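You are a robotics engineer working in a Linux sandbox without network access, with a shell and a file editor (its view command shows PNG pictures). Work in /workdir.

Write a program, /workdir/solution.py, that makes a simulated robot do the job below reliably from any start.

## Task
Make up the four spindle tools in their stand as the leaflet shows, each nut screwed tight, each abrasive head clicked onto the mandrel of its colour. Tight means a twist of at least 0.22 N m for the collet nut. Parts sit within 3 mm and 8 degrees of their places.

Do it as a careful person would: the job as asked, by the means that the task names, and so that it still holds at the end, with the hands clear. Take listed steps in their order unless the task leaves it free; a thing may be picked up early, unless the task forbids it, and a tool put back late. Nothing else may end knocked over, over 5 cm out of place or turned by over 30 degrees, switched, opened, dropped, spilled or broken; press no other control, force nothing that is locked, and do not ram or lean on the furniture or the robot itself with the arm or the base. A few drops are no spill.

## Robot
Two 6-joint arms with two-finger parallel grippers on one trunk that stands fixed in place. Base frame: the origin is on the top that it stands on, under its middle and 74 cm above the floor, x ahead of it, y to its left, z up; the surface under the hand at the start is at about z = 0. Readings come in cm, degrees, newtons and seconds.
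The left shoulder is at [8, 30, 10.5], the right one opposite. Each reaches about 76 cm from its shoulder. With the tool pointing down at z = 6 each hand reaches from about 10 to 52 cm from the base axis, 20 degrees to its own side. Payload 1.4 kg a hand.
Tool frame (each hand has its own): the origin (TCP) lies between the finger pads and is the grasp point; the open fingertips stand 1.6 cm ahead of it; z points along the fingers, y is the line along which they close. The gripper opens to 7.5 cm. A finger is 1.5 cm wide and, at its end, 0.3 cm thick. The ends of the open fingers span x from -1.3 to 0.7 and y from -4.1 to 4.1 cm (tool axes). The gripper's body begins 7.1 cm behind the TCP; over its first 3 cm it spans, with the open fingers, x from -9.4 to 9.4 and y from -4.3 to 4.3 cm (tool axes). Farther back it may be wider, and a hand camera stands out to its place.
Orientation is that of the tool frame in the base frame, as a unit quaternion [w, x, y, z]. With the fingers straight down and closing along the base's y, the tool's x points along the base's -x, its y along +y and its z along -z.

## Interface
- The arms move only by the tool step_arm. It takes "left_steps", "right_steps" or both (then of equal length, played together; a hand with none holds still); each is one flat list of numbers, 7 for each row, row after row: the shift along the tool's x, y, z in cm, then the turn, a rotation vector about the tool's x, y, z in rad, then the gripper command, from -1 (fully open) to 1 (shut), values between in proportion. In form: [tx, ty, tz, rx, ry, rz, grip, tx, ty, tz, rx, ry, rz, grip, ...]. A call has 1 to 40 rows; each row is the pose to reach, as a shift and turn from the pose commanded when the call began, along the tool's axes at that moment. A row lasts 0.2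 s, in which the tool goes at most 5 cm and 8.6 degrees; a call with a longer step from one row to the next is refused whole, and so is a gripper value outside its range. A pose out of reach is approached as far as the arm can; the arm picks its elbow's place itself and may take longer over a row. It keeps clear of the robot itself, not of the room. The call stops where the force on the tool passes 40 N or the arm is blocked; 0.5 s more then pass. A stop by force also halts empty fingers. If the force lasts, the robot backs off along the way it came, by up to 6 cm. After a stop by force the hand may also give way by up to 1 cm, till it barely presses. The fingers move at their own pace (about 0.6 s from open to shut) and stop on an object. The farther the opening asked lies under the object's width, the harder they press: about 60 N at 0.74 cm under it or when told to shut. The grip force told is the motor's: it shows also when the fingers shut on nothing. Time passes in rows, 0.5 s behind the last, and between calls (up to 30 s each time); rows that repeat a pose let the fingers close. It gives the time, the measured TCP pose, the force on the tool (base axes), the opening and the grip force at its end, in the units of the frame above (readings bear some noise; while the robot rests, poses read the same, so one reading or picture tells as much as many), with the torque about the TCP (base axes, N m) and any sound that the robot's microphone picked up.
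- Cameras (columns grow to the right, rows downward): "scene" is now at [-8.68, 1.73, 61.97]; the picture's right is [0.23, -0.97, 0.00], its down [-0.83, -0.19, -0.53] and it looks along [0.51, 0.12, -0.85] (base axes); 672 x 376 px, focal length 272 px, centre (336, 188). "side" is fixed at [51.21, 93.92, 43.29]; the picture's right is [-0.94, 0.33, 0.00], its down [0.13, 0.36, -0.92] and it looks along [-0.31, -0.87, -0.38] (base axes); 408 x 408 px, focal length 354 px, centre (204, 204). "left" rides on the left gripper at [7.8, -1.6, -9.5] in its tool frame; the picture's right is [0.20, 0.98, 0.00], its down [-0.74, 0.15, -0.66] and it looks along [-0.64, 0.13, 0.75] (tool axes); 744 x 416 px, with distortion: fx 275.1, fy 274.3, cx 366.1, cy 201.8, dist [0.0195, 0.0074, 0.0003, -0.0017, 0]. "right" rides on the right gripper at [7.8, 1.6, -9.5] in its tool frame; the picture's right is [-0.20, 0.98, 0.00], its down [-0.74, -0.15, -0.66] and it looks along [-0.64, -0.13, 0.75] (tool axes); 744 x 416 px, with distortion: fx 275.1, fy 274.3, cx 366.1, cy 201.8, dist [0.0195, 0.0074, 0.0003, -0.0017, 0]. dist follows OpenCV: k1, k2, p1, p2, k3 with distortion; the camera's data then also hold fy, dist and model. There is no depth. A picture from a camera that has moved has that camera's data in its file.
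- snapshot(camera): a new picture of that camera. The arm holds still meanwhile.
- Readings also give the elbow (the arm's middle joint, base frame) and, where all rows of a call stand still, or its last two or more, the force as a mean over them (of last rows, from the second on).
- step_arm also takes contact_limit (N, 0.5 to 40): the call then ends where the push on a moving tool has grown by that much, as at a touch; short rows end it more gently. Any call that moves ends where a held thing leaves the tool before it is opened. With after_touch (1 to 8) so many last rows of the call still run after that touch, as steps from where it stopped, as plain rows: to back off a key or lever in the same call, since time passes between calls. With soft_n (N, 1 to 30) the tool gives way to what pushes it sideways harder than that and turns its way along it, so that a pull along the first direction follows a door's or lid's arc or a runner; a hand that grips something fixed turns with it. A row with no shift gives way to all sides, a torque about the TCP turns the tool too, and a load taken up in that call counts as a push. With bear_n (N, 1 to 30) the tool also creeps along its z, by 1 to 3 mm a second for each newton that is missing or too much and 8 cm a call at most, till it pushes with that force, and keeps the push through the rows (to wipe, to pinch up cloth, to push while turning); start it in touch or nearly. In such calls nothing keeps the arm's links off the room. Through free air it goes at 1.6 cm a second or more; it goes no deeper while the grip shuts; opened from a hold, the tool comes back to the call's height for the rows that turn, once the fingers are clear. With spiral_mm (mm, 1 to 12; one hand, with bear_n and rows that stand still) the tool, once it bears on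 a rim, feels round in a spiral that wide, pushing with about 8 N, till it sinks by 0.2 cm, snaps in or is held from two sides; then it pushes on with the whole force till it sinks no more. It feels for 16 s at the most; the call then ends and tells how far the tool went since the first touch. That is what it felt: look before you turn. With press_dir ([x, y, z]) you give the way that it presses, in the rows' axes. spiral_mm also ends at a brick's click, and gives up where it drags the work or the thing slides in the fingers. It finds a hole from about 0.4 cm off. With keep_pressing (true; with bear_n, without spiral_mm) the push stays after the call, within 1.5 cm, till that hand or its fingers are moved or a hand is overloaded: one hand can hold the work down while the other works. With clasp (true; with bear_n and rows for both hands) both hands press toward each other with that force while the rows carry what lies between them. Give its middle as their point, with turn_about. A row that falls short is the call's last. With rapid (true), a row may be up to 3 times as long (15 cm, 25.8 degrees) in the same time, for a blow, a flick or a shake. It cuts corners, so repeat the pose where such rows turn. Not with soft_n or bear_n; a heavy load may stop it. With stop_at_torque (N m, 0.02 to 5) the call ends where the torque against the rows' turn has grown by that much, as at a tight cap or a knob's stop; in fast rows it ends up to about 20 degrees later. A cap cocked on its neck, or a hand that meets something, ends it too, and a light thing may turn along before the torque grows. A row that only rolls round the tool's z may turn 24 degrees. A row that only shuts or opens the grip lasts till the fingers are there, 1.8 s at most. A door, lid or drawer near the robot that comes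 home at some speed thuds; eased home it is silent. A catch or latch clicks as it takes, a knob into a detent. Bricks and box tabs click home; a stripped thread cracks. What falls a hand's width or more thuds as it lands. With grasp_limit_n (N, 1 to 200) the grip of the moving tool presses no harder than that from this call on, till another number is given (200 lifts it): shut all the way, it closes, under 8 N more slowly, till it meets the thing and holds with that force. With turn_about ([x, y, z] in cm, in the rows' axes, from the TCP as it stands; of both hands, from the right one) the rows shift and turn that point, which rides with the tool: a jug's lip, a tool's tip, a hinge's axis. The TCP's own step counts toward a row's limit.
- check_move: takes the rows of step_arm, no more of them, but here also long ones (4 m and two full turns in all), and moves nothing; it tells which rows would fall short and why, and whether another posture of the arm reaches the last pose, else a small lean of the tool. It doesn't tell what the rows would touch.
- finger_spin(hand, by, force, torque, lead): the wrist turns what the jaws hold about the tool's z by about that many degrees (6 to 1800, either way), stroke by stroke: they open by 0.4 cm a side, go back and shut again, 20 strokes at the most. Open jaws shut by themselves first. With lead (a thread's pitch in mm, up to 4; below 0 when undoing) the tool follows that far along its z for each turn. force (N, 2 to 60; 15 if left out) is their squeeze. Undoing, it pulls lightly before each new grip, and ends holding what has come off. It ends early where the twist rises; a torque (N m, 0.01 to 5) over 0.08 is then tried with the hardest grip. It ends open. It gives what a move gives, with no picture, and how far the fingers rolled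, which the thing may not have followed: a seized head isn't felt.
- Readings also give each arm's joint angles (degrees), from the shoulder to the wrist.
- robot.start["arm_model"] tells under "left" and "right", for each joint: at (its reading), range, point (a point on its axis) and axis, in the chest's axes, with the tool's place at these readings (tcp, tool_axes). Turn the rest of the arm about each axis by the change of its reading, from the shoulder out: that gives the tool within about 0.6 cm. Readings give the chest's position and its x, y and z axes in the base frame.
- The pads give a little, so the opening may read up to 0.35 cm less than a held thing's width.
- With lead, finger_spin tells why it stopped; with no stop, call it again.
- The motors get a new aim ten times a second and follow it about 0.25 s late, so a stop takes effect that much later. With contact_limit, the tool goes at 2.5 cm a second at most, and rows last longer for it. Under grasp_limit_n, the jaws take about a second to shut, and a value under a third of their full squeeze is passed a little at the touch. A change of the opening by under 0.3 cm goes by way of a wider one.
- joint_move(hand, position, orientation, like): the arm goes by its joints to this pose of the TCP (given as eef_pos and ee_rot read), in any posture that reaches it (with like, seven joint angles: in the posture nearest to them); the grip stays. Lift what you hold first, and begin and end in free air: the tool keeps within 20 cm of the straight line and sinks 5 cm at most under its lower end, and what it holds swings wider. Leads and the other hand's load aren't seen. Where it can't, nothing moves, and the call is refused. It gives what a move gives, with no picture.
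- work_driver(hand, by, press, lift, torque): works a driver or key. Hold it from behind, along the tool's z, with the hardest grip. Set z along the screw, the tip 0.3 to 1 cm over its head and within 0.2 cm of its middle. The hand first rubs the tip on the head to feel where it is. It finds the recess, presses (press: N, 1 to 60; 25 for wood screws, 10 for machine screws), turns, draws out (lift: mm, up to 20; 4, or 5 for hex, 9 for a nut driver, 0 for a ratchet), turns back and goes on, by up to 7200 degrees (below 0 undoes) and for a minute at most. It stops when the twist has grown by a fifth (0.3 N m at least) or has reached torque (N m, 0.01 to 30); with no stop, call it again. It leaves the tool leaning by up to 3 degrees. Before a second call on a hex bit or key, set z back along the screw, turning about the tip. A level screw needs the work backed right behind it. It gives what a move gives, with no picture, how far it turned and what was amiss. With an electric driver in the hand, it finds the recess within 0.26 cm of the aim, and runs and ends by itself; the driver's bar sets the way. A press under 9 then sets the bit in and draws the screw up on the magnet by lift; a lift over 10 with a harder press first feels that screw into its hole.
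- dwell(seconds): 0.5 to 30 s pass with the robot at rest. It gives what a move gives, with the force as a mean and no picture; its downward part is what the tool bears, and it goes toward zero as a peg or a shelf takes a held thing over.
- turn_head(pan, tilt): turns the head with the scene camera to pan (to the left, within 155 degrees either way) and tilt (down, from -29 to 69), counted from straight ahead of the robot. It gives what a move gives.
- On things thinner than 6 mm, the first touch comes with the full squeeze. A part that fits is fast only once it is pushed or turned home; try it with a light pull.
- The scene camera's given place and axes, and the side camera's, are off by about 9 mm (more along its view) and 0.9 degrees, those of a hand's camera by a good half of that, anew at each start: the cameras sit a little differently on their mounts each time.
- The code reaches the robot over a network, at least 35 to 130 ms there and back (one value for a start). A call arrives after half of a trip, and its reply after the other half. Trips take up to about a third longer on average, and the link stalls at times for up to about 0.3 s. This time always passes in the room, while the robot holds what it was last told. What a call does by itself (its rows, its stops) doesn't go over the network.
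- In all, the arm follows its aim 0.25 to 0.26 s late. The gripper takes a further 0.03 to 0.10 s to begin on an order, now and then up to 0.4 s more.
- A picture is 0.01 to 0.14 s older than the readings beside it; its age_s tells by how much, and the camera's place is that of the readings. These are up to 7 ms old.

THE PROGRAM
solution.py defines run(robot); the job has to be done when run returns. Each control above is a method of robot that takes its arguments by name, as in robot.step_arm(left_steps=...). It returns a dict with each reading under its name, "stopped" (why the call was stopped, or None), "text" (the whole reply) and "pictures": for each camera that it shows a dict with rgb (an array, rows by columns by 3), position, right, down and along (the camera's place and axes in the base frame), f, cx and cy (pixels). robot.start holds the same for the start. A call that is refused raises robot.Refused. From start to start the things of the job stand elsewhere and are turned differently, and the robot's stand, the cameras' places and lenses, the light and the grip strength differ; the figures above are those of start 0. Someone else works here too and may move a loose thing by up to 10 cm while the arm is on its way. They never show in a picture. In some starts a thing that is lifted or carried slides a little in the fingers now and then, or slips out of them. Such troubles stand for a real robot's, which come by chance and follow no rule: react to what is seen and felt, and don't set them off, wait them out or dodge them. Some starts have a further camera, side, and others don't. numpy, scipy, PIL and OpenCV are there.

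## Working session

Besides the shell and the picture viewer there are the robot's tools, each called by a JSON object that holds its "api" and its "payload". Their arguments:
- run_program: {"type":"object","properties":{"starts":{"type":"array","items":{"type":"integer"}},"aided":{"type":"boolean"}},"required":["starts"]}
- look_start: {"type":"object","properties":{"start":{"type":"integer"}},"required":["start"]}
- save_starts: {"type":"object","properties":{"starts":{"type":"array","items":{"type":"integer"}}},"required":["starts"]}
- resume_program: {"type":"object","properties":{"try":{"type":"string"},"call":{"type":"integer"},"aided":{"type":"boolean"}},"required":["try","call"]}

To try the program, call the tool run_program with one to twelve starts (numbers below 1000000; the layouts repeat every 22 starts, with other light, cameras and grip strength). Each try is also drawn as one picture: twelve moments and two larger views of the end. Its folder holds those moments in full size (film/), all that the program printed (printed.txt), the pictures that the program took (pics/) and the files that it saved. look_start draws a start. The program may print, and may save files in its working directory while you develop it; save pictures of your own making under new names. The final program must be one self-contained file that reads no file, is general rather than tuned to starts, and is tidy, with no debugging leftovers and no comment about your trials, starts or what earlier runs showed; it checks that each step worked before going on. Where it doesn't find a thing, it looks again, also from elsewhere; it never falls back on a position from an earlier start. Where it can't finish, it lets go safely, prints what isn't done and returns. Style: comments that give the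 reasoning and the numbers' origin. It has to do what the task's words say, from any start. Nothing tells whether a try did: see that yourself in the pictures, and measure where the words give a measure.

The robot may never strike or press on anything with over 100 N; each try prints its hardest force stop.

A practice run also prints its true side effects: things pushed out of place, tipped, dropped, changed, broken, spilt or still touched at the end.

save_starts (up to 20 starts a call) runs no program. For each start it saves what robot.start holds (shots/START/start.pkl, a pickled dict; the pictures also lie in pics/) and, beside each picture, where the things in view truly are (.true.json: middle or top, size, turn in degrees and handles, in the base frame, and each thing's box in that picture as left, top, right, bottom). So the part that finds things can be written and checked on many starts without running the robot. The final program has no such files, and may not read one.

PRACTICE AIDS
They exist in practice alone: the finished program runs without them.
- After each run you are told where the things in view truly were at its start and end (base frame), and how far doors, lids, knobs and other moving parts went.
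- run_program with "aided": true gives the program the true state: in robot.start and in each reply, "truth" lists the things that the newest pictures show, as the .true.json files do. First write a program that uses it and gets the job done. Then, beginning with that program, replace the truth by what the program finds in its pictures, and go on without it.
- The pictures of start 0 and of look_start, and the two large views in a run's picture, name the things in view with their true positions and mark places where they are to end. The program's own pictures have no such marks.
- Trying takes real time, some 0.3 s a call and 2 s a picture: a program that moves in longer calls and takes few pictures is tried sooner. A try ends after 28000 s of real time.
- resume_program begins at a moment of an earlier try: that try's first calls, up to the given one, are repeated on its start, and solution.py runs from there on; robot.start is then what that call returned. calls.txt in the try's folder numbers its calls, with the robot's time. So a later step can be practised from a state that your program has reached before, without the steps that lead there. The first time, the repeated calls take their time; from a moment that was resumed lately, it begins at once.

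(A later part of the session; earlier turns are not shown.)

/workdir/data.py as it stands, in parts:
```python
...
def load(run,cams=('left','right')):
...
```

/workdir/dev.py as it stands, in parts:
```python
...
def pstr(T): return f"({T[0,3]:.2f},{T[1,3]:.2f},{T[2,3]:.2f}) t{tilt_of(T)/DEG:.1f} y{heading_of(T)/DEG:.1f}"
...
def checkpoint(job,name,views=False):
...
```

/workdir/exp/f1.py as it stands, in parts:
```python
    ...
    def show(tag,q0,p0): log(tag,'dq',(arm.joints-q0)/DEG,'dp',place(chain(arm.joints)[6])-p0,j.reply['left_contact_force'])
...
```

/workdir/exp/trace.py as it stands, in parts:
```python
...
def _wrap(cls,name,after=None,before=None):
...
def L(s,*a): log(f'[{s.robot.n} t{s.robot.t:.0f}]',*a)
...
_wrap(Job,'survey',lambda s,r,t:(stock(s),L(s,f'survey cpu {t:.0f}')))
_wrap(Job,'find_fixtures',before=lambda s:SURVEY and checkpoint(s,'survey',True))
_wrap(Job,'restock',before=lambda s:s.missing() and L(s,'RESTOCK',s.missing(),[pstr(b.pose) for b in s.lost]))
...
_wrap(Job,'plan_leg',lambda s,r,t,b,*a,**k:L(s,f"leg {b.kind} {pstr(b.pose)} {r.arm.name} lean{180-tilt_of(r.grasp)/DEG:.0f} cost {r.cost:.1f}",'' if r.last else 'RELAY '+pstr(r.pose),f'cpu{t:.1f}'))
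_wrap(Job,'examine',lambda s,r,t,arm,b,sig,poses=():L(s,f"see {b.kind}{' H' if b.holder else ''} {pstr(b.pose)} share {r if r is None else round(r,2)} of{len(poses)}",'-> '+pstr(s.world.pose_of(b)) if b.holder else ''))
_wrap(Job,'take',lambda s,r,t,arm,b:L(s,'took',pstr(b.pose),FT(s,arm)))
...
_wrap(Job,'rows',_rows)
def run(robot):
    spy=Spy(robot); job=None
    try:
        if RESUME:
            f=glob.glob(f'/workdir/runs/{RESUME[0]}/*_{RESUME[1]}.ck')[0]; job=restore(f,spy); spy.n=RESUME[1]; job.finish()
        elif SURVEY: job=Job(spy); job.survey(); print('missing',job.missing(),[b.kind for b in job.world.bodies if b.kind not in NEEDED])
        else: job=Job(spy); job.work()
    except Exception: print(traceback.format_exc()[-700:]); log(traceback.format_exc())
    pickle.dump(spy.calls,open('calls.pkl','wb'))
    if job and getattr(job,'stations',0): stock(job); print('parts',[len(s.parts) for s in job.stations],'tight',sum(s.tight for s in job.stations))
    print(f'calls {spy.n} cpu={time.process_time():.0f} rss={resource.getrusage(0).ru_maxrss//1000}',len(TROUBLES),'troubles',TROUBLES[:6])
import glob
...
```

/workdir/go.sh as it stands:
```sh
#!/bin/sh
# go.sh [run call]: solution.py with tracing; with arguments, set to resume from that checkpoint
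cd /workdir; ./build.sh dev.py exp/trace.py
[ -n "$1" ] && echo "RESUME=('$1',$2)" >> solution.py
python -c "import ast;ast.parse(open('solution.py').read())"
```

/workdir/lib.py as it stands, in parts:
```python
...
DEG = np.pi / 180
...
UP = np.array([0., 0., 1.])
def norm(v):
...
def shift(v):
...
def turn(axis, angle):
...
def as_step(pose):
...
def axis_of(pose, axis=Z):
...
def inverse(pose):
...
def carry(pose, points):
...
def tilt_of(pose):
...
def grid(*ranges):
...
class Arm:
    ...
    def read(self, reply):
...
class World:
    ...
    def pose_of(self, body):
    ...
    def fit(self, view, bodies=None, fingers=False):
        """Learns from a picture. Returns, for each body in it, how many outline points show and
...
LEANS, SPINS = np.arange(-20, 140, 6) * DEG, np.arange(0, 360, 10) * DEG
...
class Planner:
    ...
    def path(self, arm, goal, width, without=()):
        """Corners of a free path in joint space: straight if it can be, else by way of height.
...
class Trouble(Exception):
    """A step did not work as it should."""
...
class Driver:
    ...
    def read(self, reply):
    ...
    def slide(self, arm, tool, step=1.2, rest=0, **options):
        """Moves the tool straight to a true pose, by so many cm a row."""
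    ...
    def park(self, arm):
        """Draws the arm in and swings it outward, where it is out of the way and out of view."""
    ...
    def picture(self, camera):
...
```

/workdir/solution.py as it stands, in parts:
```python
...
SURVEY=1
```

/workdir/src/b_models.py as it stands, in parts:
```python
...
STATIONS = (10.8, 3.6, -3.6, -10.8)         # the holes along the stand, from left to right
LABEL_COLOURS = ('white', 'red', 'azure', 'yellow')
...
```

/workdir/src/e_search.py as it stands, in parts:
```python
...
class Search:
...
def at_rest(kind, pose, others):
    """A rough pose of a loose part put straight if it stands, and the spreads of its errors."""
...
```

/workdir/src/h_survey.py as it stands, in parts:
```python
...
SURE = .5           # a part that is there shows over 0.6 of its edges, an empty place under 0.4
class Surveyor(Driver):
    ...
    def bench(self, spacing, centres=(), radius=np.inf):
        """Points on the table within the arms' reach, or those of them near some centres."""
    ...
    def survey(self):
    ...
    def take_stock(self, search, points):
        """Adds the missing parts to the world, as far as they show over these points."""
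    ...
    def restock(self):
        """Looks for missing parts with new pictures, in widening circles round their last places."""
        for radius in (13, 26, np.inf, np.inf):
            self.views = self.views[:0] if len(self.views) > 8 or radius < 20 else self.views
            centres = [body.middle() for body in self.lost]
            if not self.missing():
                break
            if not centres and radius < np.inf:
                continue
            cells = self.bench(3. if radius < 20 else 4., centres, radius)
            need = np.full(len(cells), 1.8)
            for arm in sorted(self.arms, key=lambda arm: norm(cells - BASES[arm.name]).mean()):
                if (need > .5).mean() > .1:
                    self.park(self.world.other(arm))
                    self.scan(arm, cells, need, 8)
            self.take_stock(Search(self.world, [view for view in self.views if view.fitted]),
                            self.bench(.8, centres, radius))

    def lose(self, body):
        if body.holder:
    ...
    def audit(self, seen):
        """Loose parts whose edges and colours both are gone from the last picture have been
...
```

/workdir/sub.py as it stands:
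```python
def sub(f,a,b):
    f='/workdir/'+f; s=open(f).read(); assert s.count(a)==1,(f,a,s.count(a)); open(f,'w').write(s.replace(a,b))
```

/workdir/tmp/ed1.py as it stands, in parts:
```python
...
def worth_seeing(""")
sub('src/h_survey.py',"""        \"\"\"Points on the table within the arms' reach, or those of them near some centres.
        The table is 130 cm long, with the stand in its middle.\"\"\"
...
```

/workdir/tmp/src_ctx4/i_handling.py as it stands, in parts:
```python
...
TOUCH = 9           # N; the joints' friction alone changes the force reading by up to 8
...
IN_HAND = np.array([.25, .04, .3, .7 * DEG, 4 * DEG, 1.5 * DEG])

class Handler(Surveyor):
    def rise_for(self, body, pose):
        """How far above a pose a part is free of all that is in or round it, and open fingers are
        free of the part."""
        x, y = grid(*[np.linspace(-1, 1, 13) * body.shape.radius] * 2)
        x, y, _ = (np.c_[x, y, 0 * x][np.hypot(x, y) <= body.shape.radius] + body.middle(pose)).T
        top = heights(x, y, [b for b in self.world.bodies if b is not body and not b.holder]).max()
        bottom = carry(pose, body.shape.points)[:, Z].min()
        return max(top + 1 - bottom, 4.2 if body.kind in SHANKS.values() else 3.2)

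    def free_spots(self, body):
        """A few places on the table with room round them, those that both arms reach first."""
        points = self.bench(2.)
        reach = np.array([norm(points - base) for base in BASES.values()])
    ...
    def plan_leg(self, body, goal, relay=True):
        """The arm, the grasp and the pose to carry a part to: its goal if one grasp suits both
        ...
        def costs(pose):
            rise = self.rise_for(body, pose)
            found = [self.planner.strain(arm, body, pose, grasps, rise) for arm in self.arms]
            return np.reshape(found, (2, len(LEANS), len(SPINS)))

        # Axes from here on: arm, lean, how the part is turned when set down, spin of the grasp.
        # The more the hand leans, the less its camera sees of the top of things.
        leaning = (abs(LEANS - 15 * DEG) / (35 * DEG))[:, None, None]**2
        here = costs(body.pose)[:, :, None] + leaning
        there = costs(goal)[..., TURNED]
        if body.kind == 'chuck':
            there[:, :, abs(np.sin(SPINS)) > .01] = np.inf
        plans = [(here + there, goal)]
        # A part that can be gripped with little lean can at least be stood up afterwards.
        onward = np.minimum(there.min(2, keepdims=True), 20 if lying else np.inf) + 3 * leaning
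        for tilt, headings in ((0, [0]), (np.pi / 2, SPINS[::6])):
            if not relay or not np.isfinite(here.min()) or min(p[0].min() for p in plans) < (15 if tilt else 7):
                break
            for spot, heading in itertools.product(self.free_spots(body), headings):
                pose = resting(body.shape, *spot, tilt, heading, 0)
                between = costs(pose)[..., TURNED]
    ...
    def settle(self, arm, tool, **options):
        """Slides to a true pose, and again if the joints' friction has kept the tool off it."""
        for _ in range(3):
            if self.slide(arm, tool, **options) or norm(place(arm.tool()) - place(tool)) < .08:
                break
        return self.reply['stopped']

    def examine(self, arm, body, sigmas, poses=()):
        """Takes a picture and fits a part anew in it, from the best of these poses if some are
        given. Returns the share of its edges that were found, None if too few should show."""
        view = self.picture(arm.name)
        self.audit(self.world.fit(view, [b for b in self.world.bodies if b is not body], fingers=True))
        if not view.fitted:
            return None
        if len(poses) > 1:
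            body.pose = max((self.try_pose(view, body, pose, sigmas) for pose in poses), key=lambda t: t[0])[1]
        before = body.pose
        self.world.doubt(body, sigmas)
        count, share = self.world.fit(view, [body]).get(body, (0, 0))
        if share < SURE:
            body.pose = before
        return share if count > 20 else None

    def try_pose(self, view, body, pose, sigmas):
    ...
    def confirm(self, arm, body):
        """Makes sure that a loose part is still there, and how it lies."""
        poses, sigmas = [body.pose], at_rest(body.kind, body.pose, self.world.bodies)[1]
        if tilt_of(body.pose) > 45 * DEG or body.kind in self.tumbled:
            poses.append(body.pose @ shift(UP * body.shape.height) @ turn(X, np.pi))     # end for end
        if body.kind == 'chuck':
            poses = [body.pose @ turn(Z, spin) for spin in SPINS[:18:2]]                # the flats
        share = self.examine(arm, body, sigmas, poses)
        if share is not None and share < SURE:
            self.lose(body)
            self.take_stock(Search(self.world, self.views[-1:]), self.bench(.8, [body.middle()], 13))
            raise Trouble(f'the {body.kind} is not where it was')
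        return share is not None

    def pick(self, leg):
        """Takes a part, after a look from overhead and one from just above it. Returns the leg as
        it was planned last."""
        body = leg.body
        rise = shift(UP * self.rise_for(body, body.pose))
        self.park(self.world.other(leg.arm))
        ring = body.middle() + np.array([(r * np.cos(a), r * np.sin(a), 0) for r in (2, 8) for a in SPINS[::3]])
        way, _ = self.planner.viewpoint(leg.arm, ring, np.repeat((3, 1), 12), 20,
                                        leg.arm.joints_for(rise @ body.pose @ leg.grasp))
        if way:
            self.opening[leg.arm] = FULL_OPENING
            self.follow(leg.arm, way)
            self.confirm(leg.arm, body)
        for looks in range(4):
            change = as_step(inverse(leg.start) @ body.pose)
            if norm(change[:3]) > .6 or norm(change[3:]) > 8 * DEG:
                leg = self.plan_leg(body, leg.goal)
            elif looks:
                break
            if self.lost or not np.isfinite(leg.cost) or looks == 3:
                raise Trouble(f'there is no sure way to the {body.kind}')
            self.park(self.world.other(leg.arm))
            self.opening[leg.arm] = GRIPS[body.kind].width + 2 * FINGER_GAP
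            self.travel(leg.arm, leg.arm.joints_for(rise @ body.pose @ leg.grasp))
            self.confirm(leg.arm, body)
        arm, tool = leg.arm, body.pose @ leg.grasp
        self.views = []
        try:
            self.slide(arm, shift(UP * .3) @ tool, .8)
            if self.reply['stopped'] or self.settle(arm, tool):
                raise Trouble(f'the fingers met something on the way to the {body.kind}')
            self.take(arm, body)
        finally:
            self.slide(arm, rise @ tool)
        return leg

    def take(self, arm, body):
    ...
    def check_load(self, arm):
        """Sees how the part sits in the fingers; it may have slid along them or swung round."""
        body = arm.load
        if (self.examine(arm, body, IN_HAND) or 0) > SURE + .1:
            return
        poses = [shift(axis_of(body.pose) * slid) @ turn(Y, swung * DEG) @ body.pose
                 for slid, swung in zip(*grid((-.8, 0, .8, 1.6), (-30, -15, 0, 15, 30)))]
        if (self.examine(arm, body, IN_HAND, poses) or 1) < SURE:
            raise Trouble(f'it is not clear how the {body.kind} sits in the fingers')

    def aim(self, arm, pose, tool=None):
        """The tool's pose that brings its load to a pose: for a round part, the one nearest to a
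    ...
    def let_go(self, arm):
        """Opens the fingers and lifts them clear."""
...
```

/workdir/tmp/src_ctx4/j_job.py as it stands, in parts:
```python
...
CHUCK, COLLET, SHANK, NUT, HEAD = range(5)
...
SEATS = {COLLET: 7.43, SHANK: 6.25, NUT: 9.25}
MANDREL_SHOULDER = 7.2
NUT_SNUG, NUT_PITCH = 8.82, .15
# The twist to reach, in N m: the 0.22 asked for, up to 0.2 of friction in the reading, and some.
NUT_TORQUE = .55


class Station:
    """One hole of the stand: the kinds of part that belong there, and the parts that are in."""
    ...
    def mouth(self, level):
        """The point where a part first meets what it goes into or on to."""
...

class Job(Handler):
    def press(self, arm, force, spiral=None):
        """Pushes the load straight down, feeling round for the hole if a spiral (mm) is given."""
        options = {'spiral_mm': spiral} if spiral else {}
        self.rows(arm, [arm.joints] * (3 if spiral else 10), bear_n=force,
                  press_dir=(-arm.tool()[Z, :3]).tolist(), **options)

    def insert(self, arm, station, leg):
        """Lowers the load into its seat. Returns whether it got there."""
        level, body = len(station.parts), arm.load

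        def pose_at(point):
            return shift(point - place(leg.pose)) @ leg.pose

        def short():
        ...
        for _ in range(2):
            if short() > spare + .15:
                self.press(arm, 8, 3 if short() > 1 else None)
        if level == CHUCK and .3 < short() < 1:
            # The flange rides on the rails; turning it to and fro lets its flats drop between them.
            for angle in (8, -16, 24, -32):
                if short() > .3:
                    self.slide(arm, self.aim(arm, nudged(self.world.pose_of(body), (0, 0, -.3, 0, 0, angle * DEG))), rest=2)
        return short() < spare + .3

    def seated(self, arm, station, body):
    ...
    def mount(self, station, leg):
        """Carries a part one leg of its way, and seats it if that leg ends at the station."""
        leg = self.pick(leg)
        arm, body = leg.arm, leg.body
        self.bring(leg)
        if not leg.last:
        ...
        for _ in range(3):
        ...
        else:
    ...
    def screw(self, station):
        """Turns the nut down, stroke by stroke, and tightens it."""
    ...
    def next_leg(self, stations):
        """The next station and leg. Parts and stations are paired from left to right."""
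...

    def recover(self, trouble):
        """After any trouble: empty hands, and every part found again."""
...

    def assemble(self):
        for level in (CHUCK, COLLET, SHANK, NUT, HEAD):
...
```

```bash
cd /workdir && cat > tmp/ed2.py <<'EOF'
from sub import sub
sub('src/h_survey.py',"""            self.take_stock(Search(self.world, [view for view in self.views if view.fitted]),
                            self.bench(.8, centres, radius))
""","""            self.take_stock(Search(self.world, [view for view in self.views if view.fitted]),
                            self.bench(.8, centres, radius))
        self.lost = []
""")
sub('src/i_handling.py',"""class Handler(Surveyor):
""","""class Handler(Surveyor):
    def __init__(self, robot):
        super().__init__(robot)
        self.failed = []                    # legs that went wrong; their grasps are shunned

""")
sub('src/i_handling.py',"""        here = costs(body.pose)[:, :, None] + leaning
""","""        here = costs(body.pose)[:, :, None] + leaning
        for leg in self.failed:
            off = as_step(inverse(leg.start @ leg.grasp) @ body.pose @ grasps) / np.repeat((4, 30 * DEG), 3)
            here[self.arms.index(leg.arm)] += 4 * np.exp(-norm(off)**2).reshape(here.shape[1:])
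""")
sub('src/i_handling.py',"""    def examine(self, arm, body, sigmas, poses=()):
        \"\"\"Takes a picture and fits a part anew in it, from the best of these poses if some are
        given. Returns the share of its edges that were found, None if too few should show.\"\"\"
        view = self.picture(arm.name)
        self.audit(self.world.fit(view, [b for b in self.world.bodies if b is not body], fingers=True))
        if not view.fitted:
            return None
        if len(poses) > 1:
            body.pose = max((self.try_pose(view, body, pose, sigmas) for pose in poses), key=lambda t: t[0])[1]
        before = body.pose
""","""    def examine(self, arm, body, sigmas, doubts=()):
        \"\"\"Takes a picture and fits a part anew in it. Each doubt is a share of its edges under
        which other poses are tried, those poses and their spreads; one has to fit clearly better.
        Returns the share of its edges that were found, None if too few should show.\"\"\"
        view = self.picture(arm.name)
        self.audit(self.world.fit(view, [b for b in self.world.bodies if b is not body], fingers=True))
        if not view.fitted:
            return None
        before = body.pose
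        best, pose = self.try_pose(view, body, before, sigmas) if doubts else (1, before)
        for enough, poses, wider in doubts:
            if best < enough:
                share, other = max((self.try_pose(view, body, p, wider) for p in poses), key=lambda t: t[0])
                if share > best + .05:
                    best, pose, body.pose = share, other, other
""")
sub('src/i_handling.py',"""        poses, sigmas = [body.pose], at_rest(body.kind, body.pose, self.world.bodies)[1]
        if tilt_of(body.pose) > 45 * DEG or body.kind in self.tumbled:
            poses.append(body.pose @ shift(UP * body.shape.height) @ turn(X, np.pi))     # end for end
        if body.kind == 'chuck':
            poses = [body.pose @ turn(Z, spin) for spin in SPINS[:18:2]]                # the flats
        share = self.examine(arm, body, sigmas, poses)
""","""        sigmas, doubts = at_rest(body.kind, body.pose, self.world.bodies)[1], []
        if body.kind == 'chuck':                                                # the flats
            doubts = [(1, body.pose @ turn(Z, SPINS[2:18:2]), sigmas)]
        elif tilt_of(body.pose) > 45 * DEG or body.kind in self.tumbled:        # end for end
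            doubts = [(1, [body.pose @ shift(UP * body.shape.height) @ turn(X, np.pi)], sigmas)]
        share = self.examine(arm, body, sigmas, doubts)
""")
sub('src/i_handling.py',"""        \"\"\"Takes a part, after a look from overhead and one from just above it. Returns the leg as
        it was planned last.\"\"\"""","""        \"\"\"Takes a part, after a look from overhead and one from just above it. If it lies
        otherwise than was thought, the leg is planned anew.\"\"\"""")
sub('src/i_handling.py',"""                leg = self.plan_leg(body, leg.goal)
""","""                vars(leg).update(vars(self.plan_leg(body, leg.goal)))
""")
sub('src/i_handling.py',"""            self.slide(arm, rise @ tool)
        return leg
""","""            self.slide(arm, rise @ tool)
""")
sub('src/i_handling.py',"""        body = arm.load
        if (self.examine(arm, body, IN_HAND) or 0) > SURE + .1:
            return
        poses = [shift(axis_of(body.pose) * slid) @ turn(Y, swung * DEG) @ body.pose
                 for slid, swung in zip(*grid((-.8, 0, .8, 1.6), (-30, -15, 0, 15, 30)))]
        if (self.examine(arm, body, IN_HAND, poses) or 1) < SURE:
            raise Trouble(f'it is not clear how the {body.kind} sits in the fingers')
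""","""        body = arm.load
        slips = [shift(UP * slid) @ turn(Y, swung * DEG) @ body.pose
                 for slid, swung in zip(*grid((-.5, 0, .5, 1), (-30, -15, 0, 15, 30)))]
        share = self.examine(arm, body, IN_HAND / 3, [(1, [body.pose], IN_HAND), (SURE + .1, slips, IN_HAND)])
        if share is not None and share < SURE - .1:
            raise Trouble(f'it is not clear how the {body.kind} sits in the fingers')
""")
sub('src/j_job.py',"""        leg = self.pick(leg)
""","""        self.pick(leg)
""")
sub('src/j_job.py',"""        for _ in range(3):
            self.settle(arm, self.aim(arm, pose_at(station.mouth(level) + UP * .5)))
""","""        for _ in range(3):
            self.settle(arm, self.aim(arm, pose_at(station.mouth(level) + UP * .7)))
""")
sub('src/j_job.py',"""        return short() < spare + .3
""","""        return short() < CAUGHT[level]
""")
sub('src/j_job.py',"""MANDREL_SHOULDER = 7.2
""","""# Let go this near to its seat, a part is caught and slides home; a chuck's flats must be down.
CAUGHT = {CHUCK: .35, COLLET: 1., SHANK: 1.5, NUT: .6}
MANDREL_SHOULDER = 7.2
""")
sub('src/j_job.py',"""    def recover(self, trouble):""","""    def recover(self):""")
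s=open('src/j_job.py').read(); i=s.index('    def assemble(self):')
s=s[:i]+'''    def advance(self, level):
        """Does the next thing that this step of the leaflet asks for. Returns False if none is left."""
        slack = [s for s in self.stations if level == NUT and len(s.parts) > NUT and not s.tight]
        waiting = [s for s in self.stations if len(s.parts) == level < len(s.kinds) and (s.tight or level < HEAD)]
        if slack:
            self.screw(slack[0])
        elif waiting:
            station, leg = self.next_leg(waiting)
            try:
                self.mount(station, leg)
            except Trouble:
                self.failed.append(leg)
                raise
        return bool(slack or waiting)

    def assemble(self):
        """Goes through the leaflet's steps. A step takes four to twelve moves if all goes well."""
        for level in (CHUCK, COLLET, SHANK, NUT, HEAD):
            upset = False
            for _ in range(MOST_MOVES):
                try:
                    if upset or self.lost:
                        upset = False
                        self.recover()
                    if not self.advance(level):
                        break
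                except Trouble as trouble:
                    print(f'Trying again: {trouble}.')
                    upset = True
            if upset:
                self.recover()

    def work(self):
        try:
            self.survey()
            self.stations = [Station(self.stand, y, colour) for y, colour in zip(STATIONS, LABEL_COLOURS)]
        except Trouble as trouble:
            print(f'Not done: no part is in the stand, because {trouble}.')
        self.finish()

    def finish(self):
        try:
            self.assemble()
        except Trouble as trouble:
            print(f'Giving up: {trouble}.')
        for arm in self.arms:
            self.retire(arm)
        for station in self.stations:
            tool, left = station.kinds[-1 if len(station.kinds) > HEAD else SHANK], station.kinds[len(station.parts):]
            if left:
                print(f'Not done: the {tool} tool still lacks its {", ".join(left)}.')
            if len(station.parts) > NUT and not station.tight:
                print(f'Not done: the nut of the {tool} tool is not tight.')

    def retire(self, arm):
        """Leaves the hand empty and clear of the work. A load is lowered till it rests on something."""
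        try:
            if arm.load:
                drop = carry(self.world.pose_of(arm.load), arm.load.shape.points)[:, Z].min()
                self.slide(arm, shift(-UP * drop) @ arm.tool(), .4, contact_limit=TOUCH)
                self.let_go(arm)
            self.park(arm)
        except Trouble as trouble:
            print(f'The {arm.name} arm is not parked: {trouble}.')


def run(robot):
    Job(robot).work()
'''
open('src/j_job.py','w').write(s)
sub('src/j_job.py',"""NUT_TORQUE = .55
""","""NUT_TORQUE = .55
MOST_MOVES = 24
""")
sub('src/j_job.py',"""class Job(Handler):
""","""class Job(Handler):
    def __init__(self, robot):
        super().__init__(robot)
        self.stations = []

""")
sub('exp/trace.py',"""lambda s,r,t,arm,b,sig,poses=():L(s,f"see {b.kind}{' H' if b.holder else ''} {pstr(b.pose)} share {r if r is None else round(r,2)} of{len(poses)}",'-> '+pstr(s.world.pose_of(b)) if b.holder else ''))""",
"""lambda s,r,t,arm,b,sig,poses=():(L(s,f"see {b.kind}{' H' if b.holder else ''} {pstr(b.pose)} share {r if r is None else round(r,2)}",'-> '+pstr(s.world.pose_of(b)) if b.holder else '','tries',np.array(TRIES[:10])),TRIES.clear()))
TRIES=[]
_wrap(Job,'try_pose',lambda s,r,t,*a:TRIES.append(r[0]))""")
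sub('exp/trace.py',"before=lambda s:SURVEY and checkpoint(s,'survey',True))","before=lambda s:checkpoint(s,'survey',True))")
sub('exp/trace.py',"TROUBLES[:6])","TROUBLES[:5])")
sub('exp/trace.py',"def run(robot):","_print=print\ndef print(*a):\n    if str(a[0]).startswith('Trying again'): return\n    _print(*a)\ndef run(robot):")
EOF
python - <<'EOF'
import sys; sys.path.insert(0,'.'); exec(open('tmp/ed2.py').read())
EOF
rm src/z_run.py; ./go.sh; sed -n '/def examine/,/def try_pose/p' src/i_handling.py
```

```text
    def examine(self, arm, body, sigmas, doubts=()):
        """Takes a picture and fits a part anew in it. Each doubt is a share of its edges under
        which other poses are tried, those poses and their spreads; one has to fit clearly better.
        Returns the share of its edges that were found, None if too few should show."""
        view = self.picture(arm.name)
        self.audit(self.world.fit(view, [b for b in self.world.bodies if b is not body], fingers=True))
        if not view.fitted:
            return None
        before = body.pose
        best, pose = self.try_pose(view, body, before, sigmas) if doubts else (1, before)
        for enough, poses, wider in doubts:
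            if best < enough:
                share, other = max((self.try_pose(view, body, p, wider) for p in poses), key=lambda t: t[0])
                if share > best + .05:
                    best, pose, body.pose = share, other, other
        self.world.doubt(body, sigmas)
        count, share = self.world.fit(view, [body]).get(body, (0, 0))
        if share < SURE:
            body.pose = before
        return share if count > 20 else None

    def try_pose(self, view, body, pose, sigmas):
```

```bash
cd /workdir && python - <<'EOF'
from sub import sub
sub('src/i_handling.py',"""        best, pose = self.try_pose(view, body, before, sigmas) if doubts else (1, before)
""","""        best = self.try_pose(view, body, before, sigmas)[0] if doubts else 1
""")
sub('src/i_handling.py',"""                share, other = max((self.try_pose(view, body, p, wider) for p in poses), key=lambda t: t[0])
                if share > best + .05:
                    best, pose, body.pose = share, other, other
""","""                share, pose = max((self.try_pose(view, body, p, wider) for p in poses), key=lambda t: t[0])
                if share > best + (.05 if body.holder else .01):
                    best, body.pose = share, pose
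""")
EOF
./go.sh
```

```text
(no output)
```

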